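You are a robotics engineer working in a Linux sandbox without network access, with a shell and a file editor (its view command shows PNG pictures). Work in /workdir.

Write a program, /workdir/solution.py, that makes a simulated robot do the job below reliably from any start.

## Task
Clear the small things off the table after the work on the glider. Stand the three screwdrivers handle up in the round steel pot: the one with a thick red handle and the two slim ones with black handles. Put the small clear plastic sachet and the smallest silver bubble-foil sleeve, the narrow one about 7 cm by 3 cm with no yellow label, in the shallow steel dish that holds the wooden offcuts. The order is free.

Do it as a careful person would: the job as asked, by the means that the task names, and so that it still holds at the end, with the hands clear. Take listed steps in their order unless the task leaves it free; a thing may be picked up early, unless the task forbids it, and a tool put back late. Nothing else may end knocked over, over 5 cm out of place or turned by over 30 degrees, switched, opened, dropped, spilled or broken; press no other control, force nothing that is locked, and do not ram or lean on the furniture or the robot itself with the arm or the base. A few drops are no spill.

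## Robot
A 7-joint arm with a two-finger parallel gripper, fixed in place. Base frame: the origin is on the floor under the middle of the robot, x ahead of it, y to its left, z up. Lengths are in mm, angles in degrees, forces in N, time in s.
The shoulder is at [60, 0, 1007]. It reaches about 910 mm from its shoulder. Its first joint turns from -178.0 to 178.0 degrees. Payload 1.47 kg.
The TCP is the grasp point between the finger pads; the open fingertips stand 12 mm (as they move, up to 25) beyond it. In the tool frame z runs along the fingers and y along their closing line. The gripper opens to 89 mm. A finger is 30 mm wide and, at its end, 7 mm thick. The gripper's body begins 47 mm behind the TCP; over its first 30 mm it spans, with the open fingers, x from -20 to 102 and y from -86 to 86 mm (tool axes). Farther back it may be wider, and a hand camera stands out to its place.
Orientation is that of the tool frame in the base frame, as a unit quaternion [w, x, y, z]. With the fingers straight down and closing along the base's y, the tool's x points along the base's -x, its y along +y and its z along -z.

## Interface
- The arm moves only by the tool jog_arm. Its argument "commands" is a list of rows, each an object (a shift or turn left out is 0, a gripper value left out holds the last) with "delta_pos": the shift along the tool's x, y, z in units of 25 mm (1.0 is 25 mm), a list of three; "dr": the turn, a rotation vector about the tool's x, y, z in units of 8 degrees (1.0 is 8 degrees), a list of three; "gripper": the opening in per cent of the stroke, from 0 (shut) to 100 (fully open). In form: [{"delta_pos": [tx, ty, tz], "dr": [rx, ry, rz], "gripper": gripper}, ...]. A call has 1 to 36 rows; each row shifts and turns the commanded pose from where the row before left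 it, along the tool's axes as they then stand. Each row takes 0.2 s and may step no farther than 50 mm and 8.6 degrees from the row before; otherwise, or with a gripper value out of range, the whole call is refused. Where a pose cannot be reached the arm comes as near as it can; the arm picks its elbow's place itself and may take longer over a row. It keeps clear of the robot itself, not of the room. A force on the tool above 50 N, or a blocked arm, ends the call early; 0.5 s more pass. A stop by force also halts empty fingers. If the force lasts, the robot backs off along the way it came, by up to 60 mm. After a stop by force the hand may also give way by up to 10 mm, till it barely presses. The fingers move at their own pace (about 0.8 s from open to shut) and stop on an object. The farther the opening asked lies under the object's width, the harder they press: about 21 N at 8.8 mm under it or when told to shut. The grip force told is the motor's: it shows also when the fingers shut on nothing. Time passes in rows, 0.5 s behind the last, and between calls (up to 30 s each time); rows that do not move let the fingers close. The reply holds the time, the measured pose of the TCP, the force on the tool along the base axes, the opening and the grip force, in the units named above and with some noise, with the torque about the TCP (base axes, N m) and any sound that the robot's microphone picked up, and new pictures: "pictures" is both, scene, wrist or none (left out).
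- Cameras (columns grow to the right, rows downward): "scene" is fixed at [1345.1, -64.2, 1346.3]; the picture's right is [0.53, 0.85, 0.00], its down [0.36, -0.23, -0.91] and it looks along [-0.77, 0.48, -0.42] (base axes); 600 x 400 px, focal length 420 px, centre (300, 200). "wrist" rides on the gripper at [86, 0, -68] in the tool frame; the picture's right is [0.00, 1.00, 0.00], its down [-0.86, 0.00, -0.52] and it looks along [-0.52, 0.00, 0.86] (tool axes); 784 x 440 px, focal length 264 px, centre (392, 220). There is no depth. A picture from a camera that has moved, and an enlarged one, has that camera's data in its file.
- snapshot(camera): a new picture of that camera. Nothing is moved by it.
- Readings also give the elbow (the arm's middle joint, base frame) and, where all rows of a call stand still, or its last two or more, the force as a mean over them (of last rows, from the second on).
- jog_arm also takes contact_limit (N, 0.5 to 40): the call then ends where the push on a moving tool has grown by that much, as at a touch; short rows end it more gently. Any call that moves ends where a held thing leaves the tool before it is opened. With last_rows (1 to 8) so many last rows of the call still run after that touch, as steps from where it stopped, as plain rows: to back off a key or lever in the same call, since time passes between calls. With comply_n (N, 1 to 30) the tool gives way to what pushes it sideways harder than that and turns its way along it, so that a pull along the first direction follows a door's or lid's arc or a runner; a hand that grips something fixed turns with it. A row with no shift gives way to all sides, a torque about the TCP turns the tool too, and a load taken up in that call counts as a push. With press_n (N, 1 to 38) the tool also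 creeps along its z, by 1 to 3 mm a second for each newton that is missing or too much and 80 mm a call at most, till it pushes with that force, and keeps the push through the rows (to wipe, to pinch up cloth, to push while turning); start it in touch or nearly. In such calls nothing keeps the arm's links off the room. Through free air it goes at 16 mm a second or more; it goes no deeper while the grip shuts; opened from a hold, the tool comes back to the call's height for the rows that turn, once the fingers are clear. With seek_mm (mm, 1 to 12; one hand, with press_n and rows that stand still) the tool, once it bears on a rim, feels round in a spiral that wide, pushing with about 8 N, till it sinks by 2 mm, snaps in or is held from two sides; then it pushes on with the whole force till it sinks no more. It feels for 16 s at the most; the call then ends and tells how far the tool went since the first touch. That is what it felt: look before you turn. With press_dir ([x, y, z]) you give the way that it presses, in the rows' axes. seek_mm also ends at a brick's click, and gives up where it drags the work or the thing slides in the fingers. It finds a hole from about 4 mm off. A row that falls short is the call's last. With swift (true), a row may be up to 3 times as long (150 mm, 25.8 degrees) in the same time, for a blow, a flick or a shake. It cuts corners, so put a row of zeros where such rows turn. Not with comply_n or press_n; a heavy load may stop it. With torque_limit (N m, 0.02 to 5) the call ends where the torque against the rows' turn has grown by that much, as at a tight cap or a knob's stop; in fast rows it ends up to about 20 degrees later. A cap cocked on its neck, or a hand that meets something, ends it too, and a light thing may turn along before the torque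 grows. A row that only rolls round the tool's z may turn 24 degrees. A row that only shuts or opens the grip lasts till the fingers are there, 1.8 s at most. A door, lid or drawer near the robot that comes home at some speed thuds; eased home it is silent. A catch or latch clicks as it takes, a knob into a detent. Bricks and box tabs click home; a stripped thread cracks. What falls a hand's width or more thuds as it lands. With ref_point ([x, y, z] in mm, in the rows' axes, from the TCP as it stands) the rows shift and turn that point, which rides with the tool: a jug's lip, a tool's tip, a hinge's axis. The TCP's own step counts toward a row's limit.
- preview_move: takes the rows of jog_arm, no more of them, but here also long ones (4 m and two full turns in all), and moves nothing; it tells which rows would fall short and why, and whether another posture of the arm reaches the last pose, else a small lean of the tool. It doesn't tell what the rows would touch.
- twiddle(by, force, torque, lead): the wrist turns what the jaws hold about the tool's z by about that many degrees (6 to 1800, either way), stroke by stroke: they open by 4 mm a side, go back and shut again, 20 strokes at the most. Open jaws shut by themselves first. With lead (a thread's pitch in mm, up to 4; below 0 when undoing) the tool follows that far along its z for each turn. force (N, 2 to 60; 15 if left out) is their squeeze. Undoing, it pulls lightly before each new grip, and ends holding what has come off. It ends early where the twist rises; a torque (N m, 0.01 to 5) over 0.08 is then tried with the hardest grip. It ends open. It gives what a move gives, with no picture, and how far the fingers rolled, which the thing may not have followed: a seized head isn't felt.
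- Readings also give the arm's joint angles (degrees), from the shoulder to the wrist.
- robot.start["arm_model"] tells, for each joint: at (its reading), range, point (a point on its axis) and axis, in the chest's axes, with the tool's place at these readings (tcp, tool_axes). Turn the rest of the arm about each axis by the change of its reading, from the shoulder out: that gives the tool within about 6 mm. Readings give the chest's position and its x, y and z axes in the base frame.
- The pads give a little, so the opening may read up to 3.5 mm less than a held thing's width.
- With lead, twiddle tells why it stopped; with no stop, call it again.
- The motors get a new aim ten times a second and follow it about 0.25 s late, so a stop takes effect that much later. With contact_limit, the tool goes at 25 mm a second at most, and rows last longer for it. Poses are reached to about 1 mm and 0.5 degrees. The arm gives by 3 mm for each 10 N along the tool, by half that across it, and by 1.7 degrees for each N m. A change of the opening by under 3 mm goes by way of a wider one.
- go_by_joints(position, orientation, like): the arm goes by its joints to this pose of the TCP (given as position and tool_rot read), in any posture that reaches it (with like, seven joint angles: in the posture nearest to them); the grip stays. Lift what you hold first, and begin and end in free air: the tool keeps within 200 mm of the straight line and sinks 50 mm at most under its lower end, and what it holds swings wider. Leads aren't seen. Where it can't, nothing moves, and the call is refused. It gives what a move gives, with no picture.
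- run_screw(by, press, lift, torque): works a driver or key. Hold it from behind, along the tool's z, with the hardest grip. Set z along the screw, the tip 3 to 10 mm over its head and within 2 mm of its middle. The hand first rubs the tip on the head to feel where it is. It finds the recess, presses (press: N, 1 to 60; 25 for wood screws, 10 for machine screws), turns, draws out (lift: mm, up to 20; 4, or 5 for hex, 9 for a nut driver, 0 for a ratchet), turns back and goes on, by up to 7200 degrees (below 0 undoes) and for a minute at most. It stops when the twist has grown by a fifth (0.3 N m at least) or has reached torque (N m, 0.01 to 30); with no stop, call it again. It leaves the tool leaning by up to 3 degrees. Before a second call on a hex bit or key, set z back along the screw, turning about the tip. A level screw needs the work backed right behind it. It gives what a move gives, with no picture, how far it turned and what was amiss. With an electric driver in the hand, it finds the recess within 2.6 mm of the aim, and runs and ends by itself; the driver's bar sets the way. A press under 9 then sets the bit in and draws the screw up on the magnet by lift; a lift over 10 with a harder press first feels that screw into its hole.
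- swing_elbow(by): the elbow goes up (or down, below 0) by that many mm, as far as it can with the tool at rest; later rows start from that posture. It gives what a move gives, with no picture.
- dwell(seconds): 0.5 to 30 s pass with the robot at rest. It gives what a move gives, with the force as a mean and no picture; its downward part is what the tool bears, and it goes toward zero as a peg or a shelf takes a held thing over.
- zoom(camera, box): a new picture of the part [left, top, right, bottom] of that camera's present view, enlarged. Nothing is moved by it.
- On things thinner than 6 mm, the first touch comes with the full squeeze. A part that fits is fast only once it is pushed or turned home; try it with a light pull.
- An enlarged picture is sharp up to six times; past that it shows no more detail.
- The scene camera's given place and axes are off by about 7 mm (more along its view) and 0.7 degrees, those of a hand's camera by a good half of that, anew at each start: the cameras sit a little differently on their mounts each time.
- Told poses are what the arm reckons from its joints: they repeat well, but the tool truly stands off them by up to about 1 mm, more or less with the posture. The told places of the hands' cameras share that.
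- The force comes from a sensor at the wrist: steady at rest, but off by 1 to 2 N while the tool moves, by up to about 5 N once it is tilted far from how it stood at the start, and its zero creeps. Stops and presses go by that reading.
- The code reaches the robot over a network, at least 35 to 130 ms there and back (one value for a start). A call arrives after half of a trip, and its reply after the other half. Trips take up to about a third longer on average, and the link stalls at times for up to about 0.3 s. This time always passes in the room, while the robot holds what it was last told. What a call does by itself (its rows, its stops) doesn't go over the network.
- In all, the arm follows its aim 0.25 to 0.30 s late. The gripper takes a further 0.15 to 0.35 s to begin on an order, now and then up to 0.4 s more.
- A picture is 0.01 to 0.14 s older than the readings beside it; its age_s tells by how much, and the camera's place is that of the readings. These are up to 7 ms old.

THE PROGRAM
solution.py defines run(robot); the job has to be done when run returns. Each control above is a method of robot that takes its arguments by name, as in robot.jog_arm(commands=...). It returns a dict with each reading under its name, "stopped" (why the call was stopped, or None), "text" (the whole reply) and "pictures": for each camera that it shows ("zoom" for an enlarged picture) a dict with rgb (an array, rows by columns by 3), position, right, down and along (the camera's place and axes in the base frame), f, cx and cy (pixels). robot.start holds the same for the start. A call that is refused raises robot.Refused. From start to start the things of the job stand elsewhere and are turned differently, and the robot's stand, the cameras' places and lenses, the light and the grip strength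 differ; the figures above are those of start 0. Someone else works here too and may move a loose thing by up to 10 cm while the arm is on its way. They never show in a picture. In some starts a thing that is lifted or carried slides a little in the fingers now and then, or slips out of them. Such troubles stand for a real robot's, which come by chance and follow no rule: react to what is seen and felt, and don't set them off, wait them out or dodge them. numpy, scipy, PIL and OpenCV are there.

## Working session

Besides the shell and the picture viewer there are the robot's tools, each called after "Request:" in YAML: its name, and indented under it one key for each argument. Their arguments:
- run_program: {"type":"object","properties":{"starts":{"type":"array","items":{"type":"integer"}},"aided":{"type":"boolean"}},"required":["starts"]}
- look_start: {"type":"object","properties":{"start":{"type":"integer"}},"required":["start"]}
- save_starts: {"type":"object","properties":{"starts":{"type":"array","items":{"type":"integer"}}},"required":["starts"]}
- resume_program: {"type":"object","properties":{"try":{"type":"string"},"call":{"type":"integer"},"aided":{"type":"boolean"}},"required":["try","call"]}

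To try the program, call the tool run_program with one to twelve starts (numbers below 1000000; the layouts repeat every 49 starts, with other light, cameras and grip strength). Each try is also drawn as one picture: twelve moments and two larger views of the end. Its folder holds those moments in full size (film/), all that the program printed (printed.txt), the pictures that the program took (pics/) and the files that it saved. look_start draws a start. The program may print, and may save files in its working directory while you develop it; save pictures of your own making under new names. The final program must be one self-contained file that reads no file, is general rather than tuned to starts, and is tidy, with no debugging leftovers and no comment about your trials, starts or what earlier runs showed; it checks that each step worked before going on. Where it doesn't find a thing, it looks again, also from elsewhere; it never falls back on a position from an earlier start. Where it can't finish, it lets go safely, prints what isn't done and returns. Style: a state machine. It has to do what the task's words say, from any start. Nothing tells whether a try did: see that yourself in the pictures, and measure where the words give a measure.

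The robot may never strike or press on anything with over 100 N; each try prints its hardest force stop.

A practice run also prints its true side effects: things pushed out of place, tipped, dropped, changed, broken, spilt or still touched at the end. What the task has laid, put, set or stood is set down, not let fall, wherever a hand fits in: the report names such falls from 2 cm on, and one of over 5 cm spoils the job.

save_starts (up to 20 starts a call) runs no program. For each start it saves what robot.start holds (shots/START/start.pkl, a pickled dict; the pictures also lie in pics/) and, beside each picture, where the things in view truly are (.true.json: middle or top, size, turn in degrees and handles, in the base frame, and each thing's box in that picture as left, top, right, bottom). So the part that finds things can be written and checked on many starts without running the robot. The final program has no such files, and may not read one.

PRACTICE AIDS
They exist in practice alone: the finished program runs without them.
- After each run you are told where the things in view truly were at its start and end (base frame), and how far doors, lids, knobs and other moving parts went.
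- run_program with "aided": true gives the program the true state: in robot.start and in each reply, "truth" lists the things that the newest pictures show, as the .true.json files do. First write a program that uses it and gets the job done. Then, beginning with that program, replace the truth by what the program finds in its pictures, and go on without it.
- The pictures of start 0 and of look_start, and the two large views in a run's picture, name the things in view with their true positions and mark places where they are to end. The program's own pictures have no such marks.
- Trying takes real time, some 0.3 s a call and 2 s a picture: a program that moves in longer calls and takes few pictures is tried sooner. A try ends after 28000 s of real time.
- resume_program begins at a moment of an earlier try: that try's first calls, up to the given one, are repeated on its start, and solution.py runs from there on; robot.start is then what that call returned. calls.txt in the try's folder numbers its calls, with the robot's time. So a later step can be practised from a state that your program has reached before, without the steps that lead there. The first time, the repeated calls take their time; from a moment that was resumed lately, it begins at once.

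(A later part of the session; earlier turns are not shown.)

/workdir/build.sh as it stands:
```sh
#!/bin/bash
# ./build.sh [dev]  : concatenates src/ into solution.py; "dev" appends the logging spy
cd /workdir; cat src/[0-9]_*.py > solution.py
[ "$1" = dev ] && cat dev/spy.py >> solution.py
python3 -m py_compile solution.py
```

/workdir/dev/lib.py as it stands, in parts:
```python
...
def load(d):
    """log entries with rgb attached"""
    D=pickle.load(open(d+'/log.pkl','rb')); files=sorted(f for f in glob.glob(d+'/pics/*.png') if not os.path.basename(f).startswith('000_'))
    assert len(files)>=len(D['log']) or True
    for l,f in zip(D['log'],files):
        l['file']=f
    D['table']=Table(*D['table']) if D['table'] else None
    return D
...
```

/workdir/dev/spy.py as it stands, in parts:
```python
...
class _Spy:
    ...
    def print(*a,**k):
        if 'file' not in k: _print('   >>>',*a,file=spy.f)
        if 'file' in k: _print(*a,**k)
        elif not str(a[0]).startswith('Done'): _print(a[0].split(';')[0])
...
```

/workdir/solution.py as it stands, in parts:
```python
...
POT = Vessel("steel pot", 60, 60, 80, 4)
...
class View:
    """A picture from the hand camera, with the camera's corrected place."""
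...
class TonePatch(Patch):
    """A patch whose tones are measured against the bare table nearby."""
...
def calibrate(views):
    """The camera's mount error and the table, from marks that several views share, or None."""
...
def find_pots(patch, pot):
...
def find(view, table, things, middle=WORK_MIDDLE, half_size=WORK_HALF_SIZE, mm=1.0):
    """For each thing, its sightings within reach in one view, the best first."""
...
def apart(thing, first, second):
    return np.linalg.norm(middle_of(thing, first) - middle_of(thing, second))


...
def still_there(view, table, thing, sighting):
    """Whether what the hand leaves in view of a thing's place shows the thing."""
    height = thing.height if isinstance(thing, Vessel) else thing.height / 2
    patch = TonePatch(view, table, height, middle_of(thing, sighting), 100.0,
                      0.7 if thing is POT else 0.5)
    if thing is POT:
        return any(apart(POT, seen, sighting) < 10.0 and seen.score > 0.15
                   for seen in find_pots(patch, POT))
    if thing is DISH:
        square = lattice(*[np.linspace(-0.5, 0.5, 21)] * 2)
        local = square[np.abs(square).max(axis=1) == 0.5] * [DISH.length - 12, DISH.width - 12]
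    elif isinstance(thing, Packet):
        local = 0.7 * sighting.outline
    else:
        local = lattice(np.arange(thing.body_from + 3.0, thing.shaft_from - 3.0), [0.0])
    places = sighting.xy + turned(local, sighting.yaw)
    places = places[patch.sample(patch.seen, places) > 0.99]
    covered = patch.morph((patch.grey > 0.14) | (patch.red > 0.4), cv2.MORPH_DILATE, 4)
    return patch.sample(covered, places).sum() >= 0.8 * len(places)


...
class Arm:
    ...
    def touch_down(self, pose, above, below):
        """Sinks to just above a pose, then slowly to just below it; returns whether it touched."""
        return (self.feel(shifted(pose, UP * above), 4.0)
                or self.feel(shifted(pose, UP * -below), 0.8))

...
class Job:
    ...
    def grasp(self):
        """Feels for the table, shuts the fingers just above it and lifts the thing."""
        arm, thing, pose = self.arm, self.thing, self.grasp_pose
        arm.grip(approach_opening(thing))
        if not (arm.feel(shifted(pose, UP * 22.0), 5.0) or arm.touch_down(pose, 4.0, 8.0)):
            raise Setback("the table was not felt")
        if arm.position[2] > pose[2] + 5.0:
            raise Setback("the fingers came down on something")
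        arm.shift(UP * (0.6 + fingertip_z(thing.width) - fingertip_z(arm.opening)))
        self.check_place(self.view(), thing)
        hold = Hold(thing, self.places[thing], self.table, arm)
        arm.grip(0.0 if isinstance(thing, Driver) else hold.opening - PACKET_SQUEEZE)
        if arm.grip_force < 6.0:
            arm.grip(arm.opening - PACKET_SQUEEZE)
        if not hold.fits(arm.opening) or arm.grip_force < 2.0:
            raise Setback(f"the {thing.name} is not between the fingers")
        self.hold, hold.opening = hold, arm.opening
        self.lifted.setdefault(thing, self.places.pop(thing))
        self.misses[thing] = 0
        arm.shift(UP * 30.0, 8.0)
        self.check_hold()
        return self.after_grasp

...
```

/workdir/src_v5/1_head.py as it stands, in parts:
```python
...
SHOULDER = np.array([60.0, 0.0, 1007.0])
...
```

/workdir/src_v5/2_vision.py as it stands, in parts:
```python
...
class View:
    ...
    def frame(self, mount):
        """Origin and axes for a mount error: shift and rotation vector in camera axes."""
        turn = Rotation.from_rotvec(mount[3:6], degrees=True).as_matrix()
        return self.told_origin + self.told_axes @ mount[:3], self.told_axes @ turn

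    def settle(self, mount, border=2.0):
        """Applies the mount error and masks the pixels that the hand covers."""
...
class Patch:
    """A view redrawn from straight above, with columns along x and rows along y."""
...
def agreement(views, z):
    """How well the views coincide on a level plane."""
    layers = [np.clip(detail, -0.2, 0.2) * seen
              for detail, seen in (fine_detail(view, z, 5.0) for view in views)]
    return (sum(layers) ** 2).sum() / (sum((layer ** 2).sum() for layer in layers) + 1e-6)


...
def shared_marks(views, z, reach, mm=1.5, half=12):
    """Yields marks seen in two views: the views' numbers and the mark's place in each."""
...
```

```bash
cd /workdir && cat runs/034_start224/printed.txt; ls runs/034_start224 runs/034_start224/pics | head -120; cut -c1-150 runs/034_start224/calls.txt | head -120
```

```text
stand: the steel pot no longer shows in its place
stand: the steel pot no longer shows in its place
Done: the all-black screwdriver is in the steel pot.
Done: the steel-capped black screwdriver is in the steel pot.
Done: the red screwdriver is in the steel pot.
Done: the foil sleeve is in the steel dish.
Done: the clear sachet is in the steel dish.
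runs/034_start224:
calls.txt
film
film.png
pics
printed.txt
solution.py

runs/034_start224/pics:
000_scene.json
000_scene.png
000_wrist.json
000_wrist.png
005_wrist.json
005_wrist.png
008_wrist.json
008_wrist.png
012_wrist.json
012_wrist.png
016_wrist.json
016_wrist.png
019_wrist.json
019_wrist.png
023_wrist.json
023_wrist.png
027_wrist.json
027_wrist.png
030_wrist.json
030_wrist.png
035_wrist.json
035_wrist.png
036_zoom.json
036_zoom.png
039_wrist.json
039_wrist.png
040_zoom.json
040_zoom.png
044_wrist.json
044_wrist.png
052_wrist.json
052_wrist.png
061_wrist.json
061_wrist.png
074_wrist.json
074_wrist.png
075_zoom.json
075_zoom.png
079_wrist.json
079_wrist.png
080_zoom.json
080_zoom.png
084_wrist.json
084_wrist.png
091_wrist.json
091_wrist.png
100_wrist.json
100_wrist.png
112_wrist.json
112_wrist.png
113_zoom.json
113_zoom.png
117_wrist.json
117_wrist.png
118_zoom.json
118_zoom.png
121_wrist.json
121_wrist.png
128_wrist.json
128_wrist.png
136_wrist.json
136_wrist.png
141_wrist.json
141_wrist.png
147_wrist.json
147_wrist.png
148_zoom.json
148_zoom.png
155_wrist.json
155_wrist.png
156_zoom.json
156_zoom.png
159_wrist.json
159_wrist.png
166_wrist.json
166_wrist.png
174_wrist.json
174_wrist.png
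179_wrist.json
179_wrist.png
184_wrist.json
184_wrist.png
185_zoom.json
185_zoom.png
192_wrist.json
192_wrist.png
193_zoom.json
193_zoom.png
196_wrist.json
196_wrist.png
203_wrist.json
203_wrist.png
215_wrist.json
215_wrist.png
216_zoom.json
216_zoom.png
220_wrist.json
220_wrist.png
226_wrist.json
226_wrist.png
236_wrist.json
236_wrist.png
240_wrist.json
240_wrist.png
246_wrist.json
246_wrist.png
247_zoom.json
247_zoom.png
253_wrist.json
253_wrist.png
254_zoom.json
1 3.6 s go_by_joints
2 3.7 s preview_move
3 6.3 s jog_arm
4 6.5 s snapshot
5 6.6 s preview_move
6 8.5 s jog_arm
7 8.6 s snapshot
8 8.7 s preview_move
9 12.0 s jog_arm
10 12.1 s snapshot
11 12.2 s preview_move
12 17.3 s jog_arm
13 17.4 s snapshot
14 17.6 s preview_move
15 19.8 s jog_arm
16 19.9 s snapshot
17 20.1 s preview_move
18 22.3 s jog_arm
19 22.4 s snapshot
20 22.6 s preview_move
21 27.9 s jog_arm
22 28.0 s snapshot
23 28.1 s preview_move
24 31.4 s jog_arm
25 31.5 s snapshot
26 43.1 s preview_move
27 48.3 s jog_arm
28 48.4 s snapshot
29 48.7 s zoom
30 48.9 s preview_move
31 52.8 s jog_arm
32 52.9 s snapshot
33 53.1 s zoom
34 53.3 s preview_move
35 56.0 s jog_arm
36 56.1 s snapshot
37 58.0 s jog_arm
38 60.3 s jog_arm
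39 61.9 s jog_arm
40 65.6 s jog_arm
41 66.8 s jog_arm
42 67.0 s snapshot
43 68.6 s jog_arm
44 70.5 s jog_arm
45 70.7 s preview_move
46 76.2 s jog_arm
47 78.0 s jog_arm
48 80.5 s jog_arm
49 80.6 s snapshot
50 83.5 s jog_arm
51 83.9 s preview_move
52 88.2 s jog_arm
53 90.0 s jog_arm
54 92.1 s jog_arm
55 93.8 s jog_arm
56 96.2 s jog_arm
57 96.4 s preview_move
58 101.0 s jog_arm
59 101.2 s snapshot
60 101.5 s zoom
61 101.7 s preview_move
62 104.8 s jog_arm
63 104.9 s snapshot
64 105.2 s zoom
65 105.4 s preview_move
66 109.6 s jog_arm
67 109.7 s snapshot
68 111.7 s jog_arm
69 113.9 s jog_arm
70 115.6 s jog_arm
71 119.3 s jog_arm
72 120.6 s jog_arm
73 120.7 s snapshot
74 122.6 s jog_arm
75 124.5 s jog_arm
76 124.7 s preview_move
77 128.9 s jog_arm
78 130.8 s jog_arm
79 133.2 s jog_arm
80 133.4 s snapshot
81 136.4 s jog_arm
82 136.8 s preview_move
83 141.1 s jog_arm
84 142.8 s jog_arm
85 145.0 s jog_arm
86 146.6 s jog_arm
87 149.1 s jog_arm
88 149.2 s preview_move
89 153.9 s jog_arm
90 154.0 s snapshot
91 154.4 s zoom
92 154.6 s preview_move
93 157.7 s jog_arm
94 157.8 s snapshot
95 158.1 s zoom
96 158.3 s preview_move
97 162.6 s jog_arm
98 162.7 s snapshot
99 164.7 s jog_arm
100 167.1 s jog_arm
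101 168.8 s jog_arm
102 172.6 s jog_arm
103 173.8 s jog_arm
104 173.9 s snapshot
105 175.8 s jog_arm
106 177.7 s jog_arm
107 177.8 s preview_move
108 182.1 s jog_arm
109 184.0 s jog_arm
110 186.4 s jog_arm
111 186.6 s snapshot
112 189.8 s jog_arm
113 191.9 s jog_arm
114 195.3 s jog_arm
115 195.4 s snapshot
116 197.1 s jog_arm
117 199.9 s jog_arm
118 200.1 s preview_move
119 206.1 s jog_arm
120 206.3 s snapshot
```

```bash
cd /workdir && python3 -c "
from PIL import Image
ims=[Image.open(f'runs/034_start224/pics/{n}_wrist.png') for n in ('061','100','136','174')]
W,H=ims[0].size
o=Image.new('RGB',(2*W,2*H))
for i,m in enumerate(ims): o.paste(m,((i%2)*W,(i//2)*H))
o.save('/tmp/a224.png')
"; cat runs/034_start224/pics/061_wrist.json; cat dev/m.py | head -40
```

```text
{"position": [651.7, 207.9, 952.3], "right": [0.8793, 0.4764, 0.0011], "down": [0.0688, -0.1292, 0.9893], "along": [0.4714, -0.8697, -0.1464], "f": 264.5, "cx": 392.0, "cy": 220.0, "age_s": 0.038}from lib import *
# m.py run regex cols width
import re
ims=[]
for d in sorted(glob.glob('/workdir/runs/'+sys.argv[1])):
    D=load(d)
    for l in D['log']:
        if re.search(sys.argv[2],f"{l['n']} {l['where']} {l['thing']}"):
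            ims.append(lab(cv2.imread(l['file']),f"{d.split('start')[-1]} #{l['n']} {l['where'][-25:]}",26,0.9))
print(len(ims)); montage(ims,int(sys.argv[3]),w=int(sys.argv[4]))
```

View /tmp/a224.png

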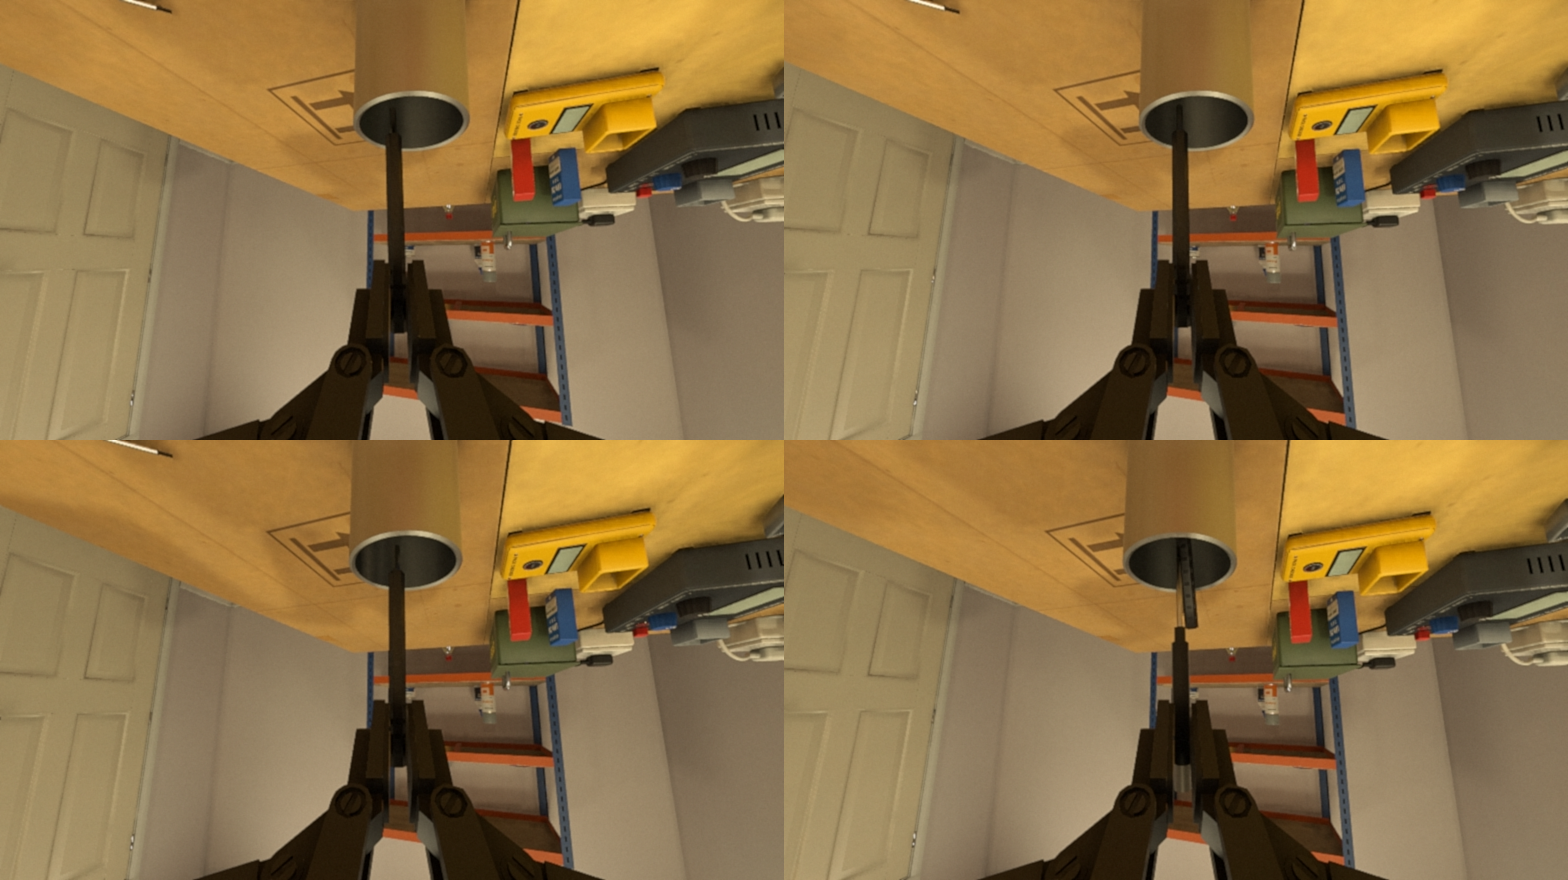

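```bash
cd /workdir && cat > dev/replay224.py <<'E'
import sys, json, glob, types
sys.path.insert(0,'/workdir')
import numpy as np, cv2
import solution as S
from PIL import Image
d='/workdir/runs/034_start224/pics/'
CAM=np.array([[0,1,0],[-0.857,0,-0.515],[-0.515,0,0.857]]).T
def view(name,mount,opening=60,border=2.0):
    p=json.load(open(d+name+'.json')); p['rgb']=np.array(Image.open(d+name+'.png').convert('RGB'))
    ax=np.column_stack([p['right'],p['down'],p['along']])@CAM.T
    arm=types.SimpleNamespace(position=np.array(p['position'])-ax@[86,0,-68],axes=ax,opening=opening)
    return S.View(p,arm,mount,border)
vs=[view(n+'_wrist',np.zeros(6),border=8) for n in '005 008 012 016 019 023 027 030'.split()]
mount,table=S.calibrate(vs); print(mount.round(2),table)
for n in ('036','075','113','148'):
    f=S.find(view(n+'_zoom',mount),table,[S.POT],np.array([718.,95]),75,0.5)[S.POT]
    print(n,[(s.xy.round(1),round(s.score,2)) for s in f])
ims=[]
for n in ('061','100','136','174'):
    v=view(n+'_wrist',mount,7)
    patch=S.TonePatch(v,table,80,np.array([718.,95]),100.,0.7)
    print(n,[(s.xy.round(1),round(s.score,2)) for s in S.find_pots(patch,S.POT)])
    ims.append(np.vstack([patch.rgb.astype(np.uint8),np.dstack([np.clip(patch.grey*255,0,255).astype(np.uint8)]*3),np.dstack([(patch.grey>0.4).astype(np.uint8)*255]*3)]))
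Image.fromarray(np.hstack(ims)).save('/tmp/b224.png')
E
python3 dev/replay224.py
```

```text
[ 1.   -5.48 -1.72 -0.27 -0.75  0.04] Table(z=np.float64(804.1138669190984), tone=array([-0.9528246 ,  0.28617477,  5.4161005 ], dtype=float32))
036 [(array([718.6,  94.6]), np.float64(1.0))]
075 [(array([718.5,  94.6]), np.float64(1.0))]
113 [(array([718.6,  94.7]), np.float64(1.0))]
148 [(array([717.3,  93.2]), np.float64(0.95))]
061 [(array([715. , 106.1]), np.float64(0.44))]
100 [(array([716.4, 108.3]), np.float64(0.39))]
136 [(array([712.5, 105.7]), np.float64(0.34))]
174 [(array([718.8, 104. ]), np.float64(0.65))]
```

View /tmp/b224.png

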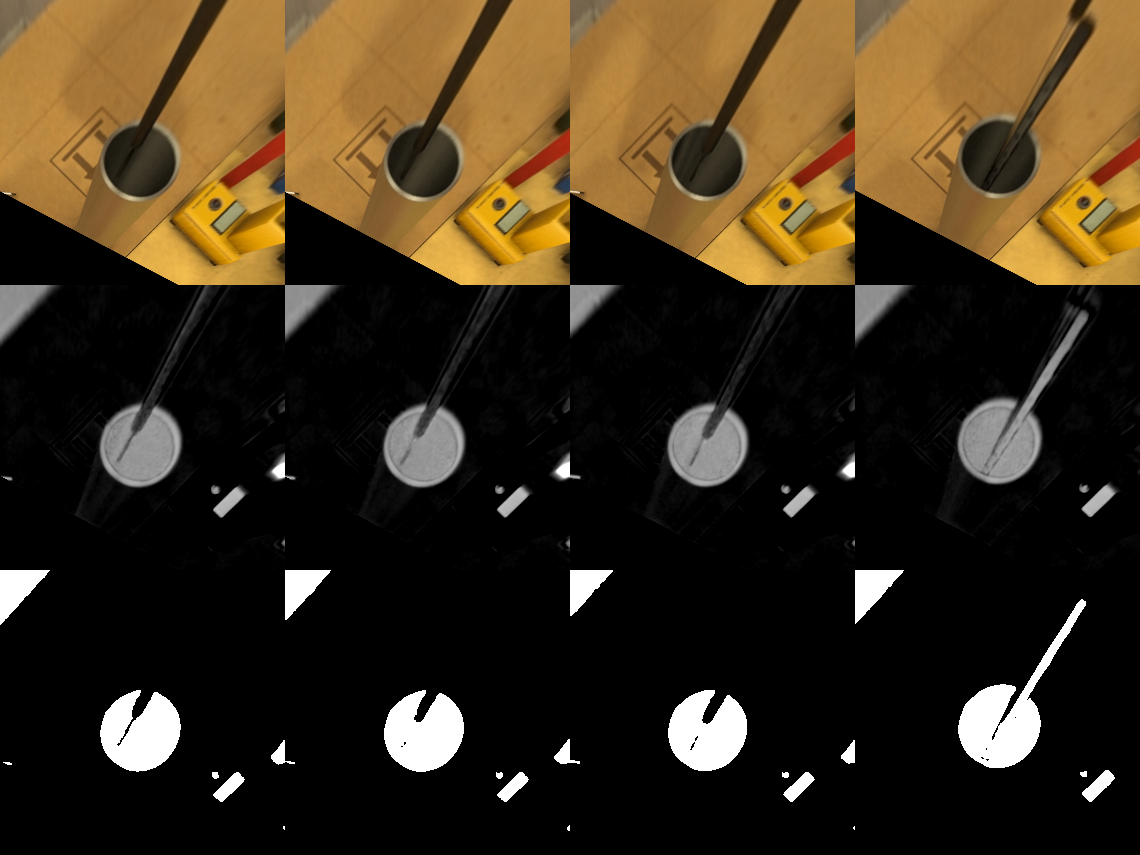

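```bash
cd /workdir && cat dev/lib.py | head -40; cat dev/spy.py | head -60; grep -h -i "table" runs/03[0-3]*/trace.txt | head -5; nproc
```

```text
import sys,glob,pickle,time,os
sys.path.insert(0,'/workdir/dev')
exec(''.join(open(f).read() for f in sorted(glob.glob('/workdir/src/[0-9]_*.py'))))
np.set_printoptions(suppress=True,linewidth=200,precision=1)
NAMES={'hex driver':HEX_DRIVER,'precision screwdriver':FINE_DRIVER,'flat screwdriver':RED_DRIVER,'padded propeller sleeve':SLEEVE,'small spares sachet':SACHET,'brush pot':POT,'parts dish':DISH}
class FakeArm:
    def __init__(s,l):
        s.position=np.array(l['at']); w,x,y,z=l['rot']; s.axes=Rotation.from_quat([x,y,z,w]).as_matrix(); s.opening=l.get('opening',l.get('open',88.8))
def view_of(l,mount,border=2):
    p=l['pictures']; return View(p['zoom'] if 'zoom' in p else p['wrist'],FakeArm(l),mount,border)
def err(thing,s,t):
    c=s.xy+(heading(s.yaw)*thing.length/2 if isinstance(thing,Driver) else 0)
    return np.linalg.norm(c-t['centre'][:2])
import json
def load(d):
    """log entries with rgb attached"""
    D=pickle.load(open(d+'/log.pkl','rb')); files=sorted(f for f in glob.glob(d+'/pics/*.png') if not os.path.basename(f).startswith('000_'))
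    assert len(files)>=len(D['log']) or True
    for l,f in zip(D['log'],files):
        l['file']=f
    D['table']=Table(*D['table']) if D['table'] else None
    return D
def vw(D,l):
    for p in l['pictures'].values():
        if 'rgb' not in p: p['rgb']=cv2.imread(l['file'])[:,:,::-1].copy()
    return view_of(l,D['mount'])
def montage(ims,cols,path='/workdir/dev/a.png',w=None):
    if w: ims=[cv2.resize(i,(w,int(round(i.shape[0]*w/i.shape[1]))),interpolation=cv2.INTER_AREA) for i in ims]
    H=max(i.shape[0] for i in ims); W=max(i.shape[1] for i in ims)
    ims=[np.pad(i,((0,H-i.shape[0]),(0,W-i.shape[1]),(0,0))) for i in ims]
    while len(ims)%cols: ims.append(ims[0]*0)
    cv2.imwrite(path,np.vstack([np.hstack(ims[i:i+cols]) for i in range(0,len(ims),cols)]))
def lab(im,t,y=16,s=0.5):
    im=np.ascontiguousarray(im); cv2.putText(im,t,(4,y),0,s,(0,0,0),3); cv2.putText(im,t,(4,y),0,s,(255,255,255),1); return im


# ======== development logging
import pickle as _pk, sys as _sys, traceback as _tb
_TN={'hex driver':HEX_DRIVER,'precision screwdriver':FINE_DRIVER,'flat screwdriver':RED_DRIVER,'padded propeller sleeve':SLEEVE,'small spares sachet':SACHET,'brush pot':POT,'parts dish':DISH}
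def _v(a,n=0): return '['+' '.join(f'{x:.{n}f}' for x in a)+']'
class _Spy:
    def __init__(s,robot):
        s._r=robot; s.start=robot.start; s.Refused=robot.Refused; s.log=[]; s.last=robot.start; s.job=None; s.f=open('trace.txt','w'); s.n=0; s.arm=Arm(robot); s.T={}
    def true(s,r):
        j=s.job; o=''
        for t in r.get('truth') or []:
            th=_TN.get(t['name'])
            if th is None: continue
            c=np.array(t['centre'])
            if j.hold and th is j.hold.thing:
                d=s.arm.axes.T@(c-s.arm.position); m=j.hold.origin+(j.hold.axis*th.length/2 if isinstance(th,Driver) else 0)
                el=np.degrees(np.arcsin(np.clip(abs((s.arm.axes@j.hold.axis)[2]),0,1)))
                o+=f" HELD {_v(d-m)} tilt {t.get('tilt')}/{el:.0f}"
            elif t['name'] in s.T and np.linalg.norm(c-s.T[t['name']])>3: o+=f" MOVED {t['name']} {_v(c-s.T[t['name']])} tilt {t.get('tilt')}"
            s.T[t['name']]=c
        return o
    def __getattr__(s,name):
        fn=getattr(s._r,name)
        def call(**k):
            s.n+=1
            st='>'.join(f.name for f in _tb.extract_stack()[:-1] if f.name not in('run','jog','<module>','follow','picture','<listcomp>','<genexpr>') and f.filename==call.__code__.co_filename)
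            r=fn(**k); j=s.job
            if 'position' in r:
                s.last=s.arm.reading=r; snd=[l for l in r['text'].split('\n') if 'sound' in l or 'heard' in l]
                stop=(r['stopped'] or ''); stop='TOUCH' if 'as much as was asked' in stop else stop[:140]
                print(s.n,f"t{r['time']:.0f}",st,_v(s.arm.pose,1),'o',r['opening'],'g',r['grip_force'],'F',_v(r['force'],1),'q',_v(r['joint angles']),stop,snd or '',s.true(r),file=s.f)
            elif name=='preview_move':
                if 'short' in r['text']: print(s.n,'  preview',r['text'][18:130],file=s.f)
            else:
                e=dict(r,at=s.last['position'],rot=s.last['tool_rot'],opening=s.last['opening'],where=st,n=s.n,thing=j.thing.name if j.thing else None,
                  hold=None if not j.hold else {k:v for k,v in vars(j.hold).items() if k!='thing'},done=[t.name for t in j.done],places={t.name:(p.xy.copy(),p.yaw) for t,p in j.places.items()},outline=getattr(j.places.get(j.thing),'outline',None))
                e=_pk.loads(_pk.dumps(e))
                for p in e['pictures'].values(): del p['rgb']
                s.log.append(e)
                print(s.n,'  PIC',st,s.true(r),file=s.f)
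            s.f.flush()
            return r
        return call
_print=print
def run(robot):
    global print
    spy=_Spy(robot); job=spy.job=Job(spy)
    def print(*a,**k):
        if 'file' not in k: _print('   >>>',*a,file=spy.f)
        if 'file' in k: _print(*a,**k)
        elif not str(a[0]).startswith('Done'): _print(a[0].split(';')[0])
    try: job.run()
    finally:
        _pk.dump(dict(log=spy.log,mount=job.mount,table=job.table and (job.table.z,job.table.tone),edge=job.space and job.space.edge),open('log.pkl','wb'))
2
```

```bash
cd /workdir && cat > dev/tz.py <<'E'
import sys, json, glob, types, os
sys.path.insert(0,'/workdir')
import numpy as np, cv2
import solution as S
from PIL import Image
from multiprocessing import Pool
CAM=np.array([[0,1,0],[-0.857,0,-0.515],[-0.515,0,0.857]]).T
def view(f,mount,opening=60,border=2.0):
    p=json.load(open(f[:-4]+'.json')); p['rgb']=np.array(Image.open(f).convert('RGB'))
    ax=np.column_stack([p['right'],p['down'],p['along']])@CAM.T
    arm=types.SimpleNamespace(position=np.array(p['position'])-ax@[86,0,-68],axes=ax,opening=opening)
    return S.View(p,arm,mount,border)
def one(d):
    fs=sorted(glob.glob(d+'/pics/*_wrist.png'))[1:9]
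    try:
        mount,table=S.calibrate([view(f,np.zeros(6),border=8) for f in fs])
    except Exception as e:
        return d,None,None
    return d,mount,table.z
if __name__=='__main__':
    ds=[d for p in sys.argv[1:] for d in sorted(glob.glob('/workdir/runs/'+p))]
    with Pool(4) as p:
        R=p.map(one,ds)
    for d,m,z in R:
        if m is not None: print(os.path.basename(d),m.round(2),round(z,1))
    z=np.array([r[2] for r in R if r[2]]); print(z.mean(),z.std(),z.min(),z.max())
E
time python3 dev/tz.py '034*' '033*' '032*'
```

```text
034_start197 [ -4.93   3.13 -11.9    0.04  -0.07  -0.07] 799.6
034_start199 [ 1.29 -0.93 -7.81 -0.01  0.19 -0.5 ] 800.7
034_start202 [-5.38 -1.47 -6.37 -0.53  0.42  0.09] 799.7
034_start203 [ 2.68  1.57 -0.57  0.25 -0.51 -0.13] 799.7
034_start205 [ 2.42 -5.38 -3.9  -0.58 -0.46 -0.11] 798.8
034_start208 [-1.68  4.85 -7.74 -0.39 -0.07 -0.37] 799.9
034_start211 [ 0.86  4.21  3.82 -0.06  0.28 -0.17] 798.9
034_start214 [-0.45 -0.89  0.97 -0.24 -0.13  0.07] 800.3
034_start217 [ -1.16   2.91 -11.51   0.05   0.33  -0.1 ] 800.1
034_start220 [-0.73 -5.68  4.39  0.07  0.3  -0.16] 800.0
034_start224 [ 1.   -5.48 -1.72 -0.27 -0.75  0.04] 804.1
034_start229 [ 1.16 -0.53  4.39 -0.1  -0.02  0.01] 800.0
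033_start148 [-1.16  1.62  7.45  0.43 -0.42  0.49] 799.8
033_start151 [-0.69 -0.53  3.96 -0.35 -0.15 -0.23] 799.4
033_start153 [ 1.66  5.55  2.2   0.34 -0.08 -0.05] 801.8
033_start176 [ 2.05 -3.23 -4.79 -0.32 -0.24 -0.13] 800.3
032_start148 [-1.12  1.75  7.51  0.45 -0.42  0.49] 799.6
032_start149 [-0.19  1.74 14.92  0.25  0.49  0.48] 799.7
032_start150 [ 3.21 -1.38 -1.96 -0.03  0.31  0.11] 799.9
032_start151 [-0.62 -0.61  3.82 -0.36 -0.16 -0.24] 799.4
800.0862496517227 1.1107927037752756 798.8463484890198 804.1138669190984
real	0m40.477s
user	1m18.490s
sys	0m0.899s
```

```bash
cd /workdir && python3 - <<'E'
import glob,pickle,numpy as np
Z={}
for f in sorted(glob.glob('runs/*/log.pkl')):
    try:
        D=pickle.load(open(f,'rb'))
        if isinstance(D,dict) and D.get('table'): Z[f.split('/')[1]]=float(D['table'][0])
    except Exception as e: pass
z=np.array(list(Z.values())); print(len(z),z.mean(),z.std(),np.percentile(z,[0,2,10,50,90,98,100]).round(1))
print({k:round(v,1) for k,v in Z.items() if abs(v-800)>1.5})
E
cat > dev/cal224.py <<'E'
import sys; sys.path.insert(0,'/workdir/dev')
from tz import *
from scipy.optimize import least_squares
np.set_printoptions(suppress=True,precision=2,linewidth=200)
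d='/workdir/runs/'+sys.argv[1]
fs=sorted(glob.glob(d+'/pics/*_wrist.png'))[1:9]
views=[view(f,np.zeros(6),border=8) for f in fs]
levels = S.SHOULDER[2] + np.arange(-400.0, -40.0, 10.0)
guess = np.r_[np.zeros(6), max(levels, key=lambda z: S.agreement(views, z))]
print(guess)
def gaps(values, numbers, rays):
    origins, axes = (np.array(part)[numbers] for part in zip(*(v.frame(values) for v in views)))
    lines = np.einsum("npij,npj->npi", axes, rays)
    hits = origins + lines * (values[6] - origins[..., 2:]) / lines[..., 2:]
    return hits[:, 0, :2] - hits[:, 1, :2]
def residuals(values, numbers, rays, weights):
    return np.r_[(gaps(values, numbers, rays) * weights).ravel(), values[:3] / 8, values[3:6]]
for reach in (14,4,4,4):
    marks=list(S.shared_marks(views,guess[6],reach))
    numbers, places = (np.array(part) for part in zip(*marks))
    rays = np.array([[(place - views[n].origin) @ views[n].axes for n, place in zip(*mark)] for mark in marks])
    for scale in (8, 4, 2, 1, 0.5, 0.5, 0.5):
        weights = 1 / (1 + (gaps(guess, numbers, rays) ** 2).sum(1, keepdims=True) / scale ** 2)
        guess = least_squares(residuals, guess, args=(numbers, rays, weights)).x
        print(reach,scale,len(marks),(weights>0.3).sum(),guess)
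    for v in views: v.settle(guess)
P=[S.Patch(v,guess[6],S.WORK_MIDDLE,S.WORK_HALF_SIZE,1.5) for v in views]
im=(sum(p.rgb*p.seen[...,None] for p in P)/np.maximum(sum(p.seen for p in P),1)[...,None]).astype(np.uint8).copy()
for pl,w in zip(places[:,0],weights[:,0]):
    x,y=((pl[:2]-P[0].corner)/1.5).astype(int)
    cv2.circle(im,(int(x),int(y)),2,(0,255,0) if w>0.3 else (255,0,0),-1)
Image.fromarray(im.transpose(1,0,2)).save('/tmp/c224.png')
E
python3 dev/cal224.py 034_start224
```

```text
111 799.618652708264 0.7173932187636659 [796.4 798.  798.7 799.7 800.4 800.9 801.9]
{'008_start4': 798.3, '011_start24': 796.4, '018_start59': 798.4, '025_start133': 797.8, '025_start77': 798.5, '026_start65': 797.9, '026_start77': 798.4, '033_start153': 801.9}
[  0.   0.   0.   0.   0.   0. 807.]
14 8 879 642 [ -1.49  -7.73   2.09  -0.54  -0.37   0.09 798.74]
14 4 879 706 [ -1.13  -8.98   1.64  -0.67  -0.44   0.08 798.6 ]
14 2 879 414 [ -0.79  -9.31   0.8   -0.72  -0.49   0.05 799.51]
14 1 879 174 [ -0.42  -9.25   0.04  -0.75  -0.52   0.01 800.69]
14 0.5 879 59 [ -0.24  -8.86  -0.64  -0.73  -0.54  -0.01 802.03]
14 0.5 879 89 [ -0.02  -8.56  -1.04  -0.72  -0.56  -0.02 802.94]
14 0.5 879 110 [  0.18  -8.44  -1.18  -0.71  -0.58  -0.02 803.41]
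4 8 804 804 [ -0.2   -8.02   0.89  -0.51  -0.59  -0.01 799.97]
4 4 804 795 [ -0.07  -7.2    0.59  -0.4   -0.62  -0.01 800.28]
4 2 804 576 [  0.22  -6.46  -0.08  -0.33  -0.66  -0.   801.3 ]
4 1 804 282 [  0.53  -6.09  -0.6   -0.3   -0.69   0.01 802.17]
4 0.5 804 82 [  0.76  -5.73  -1.06  -0.27  -0.72   0.02 802.93]
4 0.5 804 89 [  0.9   -5.57  -1.4   -0.27  -0.74   0.03 803.54]
4 0.5 804 98 [  1.    -5.48  -1.72  -0.27  -0.75   0.04 804.11]
4 8 806 806 [  0.61  -4.64  -0.82  -0.1   -0.73  -0.01 802.29]
4 4 806 786 [  0.68  -4.34  -0.95  -0.07  -0.74  -0.01 802.44]
4 2 806 638 [  0.9   -4.34  -1.16  -0.08  -0.77   0.   802.86]
4 1 806 320 [  1.1   -4.43  -1.48  -0.11  -0.79   0.01 803.43]
4 0.5 806 106 [  1.22  -4.32  -1.93  -0.12  -0.8    0.03 804.2 ]
4 0.5 806 125 [  1.27  -4.24  -2.31  -0.13  -0.81   0.04 804.85]
4 0.5 806 134 [  1.28  -4.2   -2.53  -0.14  -0.81   0.04 805.24]
4 8 796 796 [  0.68  -3.72  -1.64  -0.02  -0.75  -0.02 803.48]
4 4 796 786 [  0.76  -3.73  -1.45  -0.01  -0.76  -0.01 803.25]
4 2 796 633 [  0.99  -3.94  -1.41  -0.05  -0.78  -0.   803.34]
4 1 796 322 [  1.23  -4.18  -1.64  -0.09  -0.8    0.01 803.82]
4 0.5 796 127 [  1.34  -4.3   -1.94  -0.12  -0.81   0.02 804.37]
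4 0.5 796 134 [  1.37  -4.35  -2.18  -0.15  -0.82   0.03 804.81]
4 0.5 796 143 [  1.37  -4.36  -2.35  -0.16  -0.82   0.04 805.1 ]
```

View /tmp/c224.png

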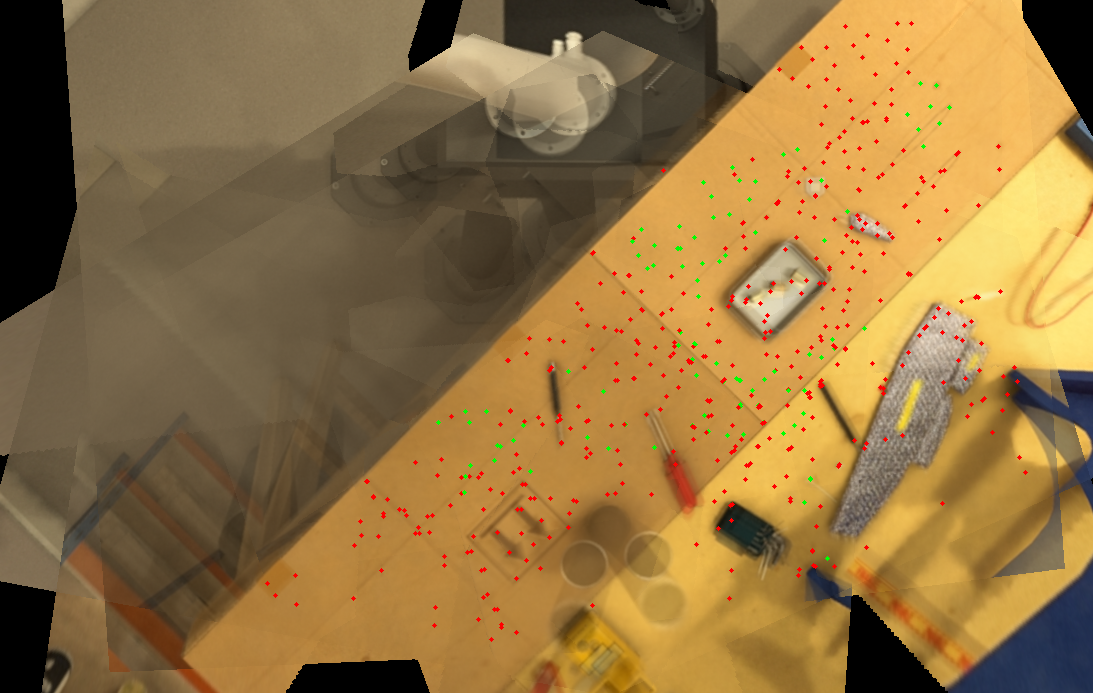

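```bash
cd /workdir && cat > dev/calcache.py <<'E'
import sys; sys.path.insert(0,'/workdir/dev')
from tz import *
import pickle
def one(d):
    out='/workdir/dev/cc/'+os.path.basename(d)+'.pkl'
    if os.path.exists(out): return
    fs=sorted(glob.glob(d+'/pics/*_wrist.png'))[1:9]
    if len(fs)<8: return
    views=[view(f,np.zeros(6),border=8) for f in fs]
    if any(abs(v.tcp[2]-S.SURVEY_Z)>5 for v in views): return
    r=S.calibrate(views)
    if r is None: print('none',d); return
    mount,table=r
    marks=list(S.shared_marks(views,table.z,4))
    numbers, places = (np.array(part) for part in zip(*marks))
    rays = np.array([[(place - views[n].origin) @ views[n].axes for n, place in zip(*mark)] for mark in marks])
    pickle.dump(dict(o=[v.told_origin for v in views],a=[v.told_axes for v in views],numbers=numbers,rays=rays/rays[...,2:],guess=np.r_[mount,table.z]),open(out,'wb'))
if __name__=='__main__':
    os.makedirs('/workdir/dev/cc',exist_ok=True)
    seen={}
    for d in sorted(glob.glob('/workdir/runs/0[1-3]*')): seen[d.split('start')[-1]]=d
    with Pool(2) as p: p.map(one,list(seen.values()),1)
E
time timeout 570 python3 dev/calcache.py; ls dev/cc | wc -l
```

```text
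81
real	3m38.096s
user	7m4.792s
sys	0m5.014s
```

```bash
cd /workdir && cat > dev/calfit.py <<'E'
import glob,pickle,numpy as np,os,sys
from scipy.optimize import least_squares
from scipy.spatial.transform import Rotation
np.set_printoptions(suppress=True,precision=2,linewidth=200)
def fit(D,extra,adaptive):
    o,a=np.array(D['o']),np.array(D['a']); n=D['numbers']; rays=D['rays']
    def gaps(v):
        T=Rotation.from_rotvec(v[3:6],degrees=True).as_matrix()
        O=(o+a@v[:3])[n]; A=(a@T)[n]
        r=rays.copy()
        if extra>=1:
            k=1+v[7]/100
            if extra>=2: k=k+v[8]/100*(rays[...,:2]**2).sum(-1,keepdims=True)
            r[...,:2]*=k
        L=np.einsum('npij,npj->npi',A,r)
        h=O+L*(v[6]-O[...,2:])/L[...,2:]
        return h[:,0,:2]-h[:,1,:2]
    g=np.r_[D['guess'],np.zeros(extra)]
    for s in (8,4,2,1,.5,.5,.5):
        e=np.linalg.norm(gaps(g),axis=1,keepdims=True)
        if adaptive: s=max(s,adaptive*np.median(e))
        w=1/(1+(e/s)**2)
        g=least_squares(lambda v:np.r_[(gaps(v)*w).ravel(),v[:3]/8,v[3:6]],g).x
    return g,np.median(np.linalg.norm(gaps(g),axis=1))
if __name__=='__main__':
    Z=[]
    for f in sorted(glob.glob('/workdir/dev/cc/*.pkl')):
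        D=pickle.load(open(f,'rb'))
        R=[fit(D,0,0),fit(D,0,2),fit(D,1,2),fit(D,2,2)]
        Z.append([[r[0][6],r[1]] for r in R])
        if R[0][1]>0.9 or abs(R[0][0][6]-800)>1.3: print(os.path.basename(f)[:-4],len(D['rays']),' | '.join(f'{r[0][6]:.1f} {r[1]:.2f} {r[0][7:]}' for r in R))
    Z=np.array(Z); print(Z[:,:,0].mean(0),Z[:,:,0].std(0),Z[:,:,0].min(0),Z[:,:,0].max(0),np.median(Z[:,:,1],0))
E
time python3 dev/calfit.py
```

```text
010_start21 1288 798.6 0.42 [] | 798.6 0.42 [] | 798.8 0.43 [0.22] | 798.8 0.43 [0.23 0.02]
011_start16 1188 800.1 1.00 [] | 799.8 0.97 [] | 800.2 0.95 [0.71] | 800.2 0.95 [ 0.72 -0.02]
011_start22 838 800.5 0.99 [] | 800.1 0.97 [] | 800.8 0.89 [1.06] | 800.8 0.89 [ 1.   -0.03]
011_start24 1200 796.6 0.75 [] | 796.5 0.77 [] | 796.8 0.76 [0.66] | 796.9 0.78 [0.74 0.07]
018_start57 649 800.1 1.16 [] | 799.7 1.18 [] | 799.3 1.14 [-0.49] | 799.4 1.12 [-0.53 -0.11]
018_start59 1105 798.4 0.70 [] | 798.0 0.75 [] | 798.3 0.73 [0.49] | 798.3 0.73 [ 0.49 -0.  ]
025_start126 591 798.7 1.13 [] | 798.6 1.11 [] | 798.5 1.10 [-0.14] | 798.5 1.11 [-0.22 -0.02]
025_start133 1138 797.8 0.50 [] | 797.8 0.50 [] | 797.9 0.50 [0.28] | 797.9 0.48 [0.31 0.04]
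026_start77 1084 798.5 0.58 [] | 798.5 0.58 [] | 798.4 0.58 [-0.13] | 798.4 0.57 [-0.03  0.04]
027_start65 629 798.7 0.96 [] | 798.8 0.92 [] | 798.3 0.75 [-0.7] | 798.3 0.71 [-0.62  0.03]
029_start161 658 798.7 0.73 [] | 798.8 0.72 [] | 798.9 0.72 [0.07] | 798.9 0.72 [-0.   -0.03]
033_start153 1274 801.8 0.50 [] | 801.8 0.51 [] | 801.7 0.51 [-0.36] | 801.7 0.51 [-0.33 -0.04]
034_start224 806 805.2 1.82 [] | 802.7 1.83 [] | 804.0 1.79 [2.51] | 804.1 1.75 [2.91 0.08]
[799.71 799.62 799.62 799.63] [0.95 0.81 0.88 0.89] [796.55 796.45 796.84 796.93] [805.24 802.71 803.98 804.08] [0.56 0.57 0.57 0.57]
real	0m15.066s
user	0m29.159s
sys	0m0.539s
```

```bash
cd /workdir && cp -r src src_v6 && python3 - <<'E'
import glob
def rep(a,b):
    n=0
    for f in glob.glob('src/*.py'):
        s=open(f).read()
        if a in s:
            assert s.count(a)==1; open(f,'w').write(s.replace(a,b)); n+=1
    assert n==1,a
rep('''            weights = 1 / (1 + (gaps(guess, numbers, rays) ** 2).sum(1, keepdims=True) / scale ** 2)
''','''            misfits = np.linalg.norm(gaps(guess, numbers, rays), axis=1, keepdims=True)
            weights = 1 / (1 + (misfits / max(scale, 2 * np.median(misfits))) ** 2)
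''')
rep('apart(POT, seen, sighting) < 10.0','apart(POT, seen, sighting) < 14.0')
rep('arm.touch_down(pose, 4.0, 8.0)','arm.touch_down(pose, 4.0, 12.0)')
E
./build.sh; md5sum solution.py; python3 dev/replay224.py; python3 dev/tz.py '034*' | tail -13
```

```text
27e710320feabe79258c99004286edd8  solution.py
[ 0.27 -5.51  0.32 -0.17 -0.68 -0.02] Table(z=np.float64(800.4010047720598), tone=array([-0.9635949 ,  0.28768206,  5.3867836 ], dtype=float32))
036 [(array([719.1,  95.1]), np.float64(1.0))]
075 [(array([719. ,  95.2]), np.float64(1.0))]
113 [(array([719.2,  95.4]), np.float64(1.0))]
148 [(array([717.8,  93.8]), np.float64(0.97))]
061 [(array([719.5, 100.4]), np.float64(0.65))]
100 [(array([718.5, 100.6]), np.float64(0.72))]
136 [(array([717.6, 100.1]), np.float64(0.74))]
174 [(array([721.2,  97.9]), np.float64(0.48)), (array([721.3,  97.8]), np.float64(0.48))]
034_start197 [ -4.97   3.21 -12.34   0.04  -0.07  -0.08] 800.2
034_start199 [ 1.26 -1.25 -7.77 -0.03  0.19 -0.51] 800.6
034_start202 [-5.17 -1.48 -6.55 -0.54  0.39  0.05] 800.0
034_start203 [ 2.64  1.64 -0.48  0.26 -0.51 -0.11] 799.7
034_start205 [ 2.46 -5.34 -3.85 -0.57 -0.46 -0.11] 798.8
034_start208 [-1.67  4.95 -8.14 -0.4  -0.07 -0.37] 800.3
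034_start211 [ 0.81  4.1   3.94 -0.06  0.28 -0.17] 798.8
034_start214 [-0.4  -0.74  0.83 -0.22 -0.13  0.05] 800.5
034_start217 [ -1.25   2.73 -11.92   0.02   0.32  -0.13] 800.5
034_start220 [-0.73 -5.76  4.5   0.06  0.3  -0.16] 799.9
034_start224 [ 0.27 -5.51  0.32 -0.17 -0.68 -0.02] 800.4
034_start229 [ 1.13 -0.53  4.5  -0.09 -0.02  0.01] 799.9
799.9611505985031 0.583817856932553 798.8006125679035 800.5674711657593
```

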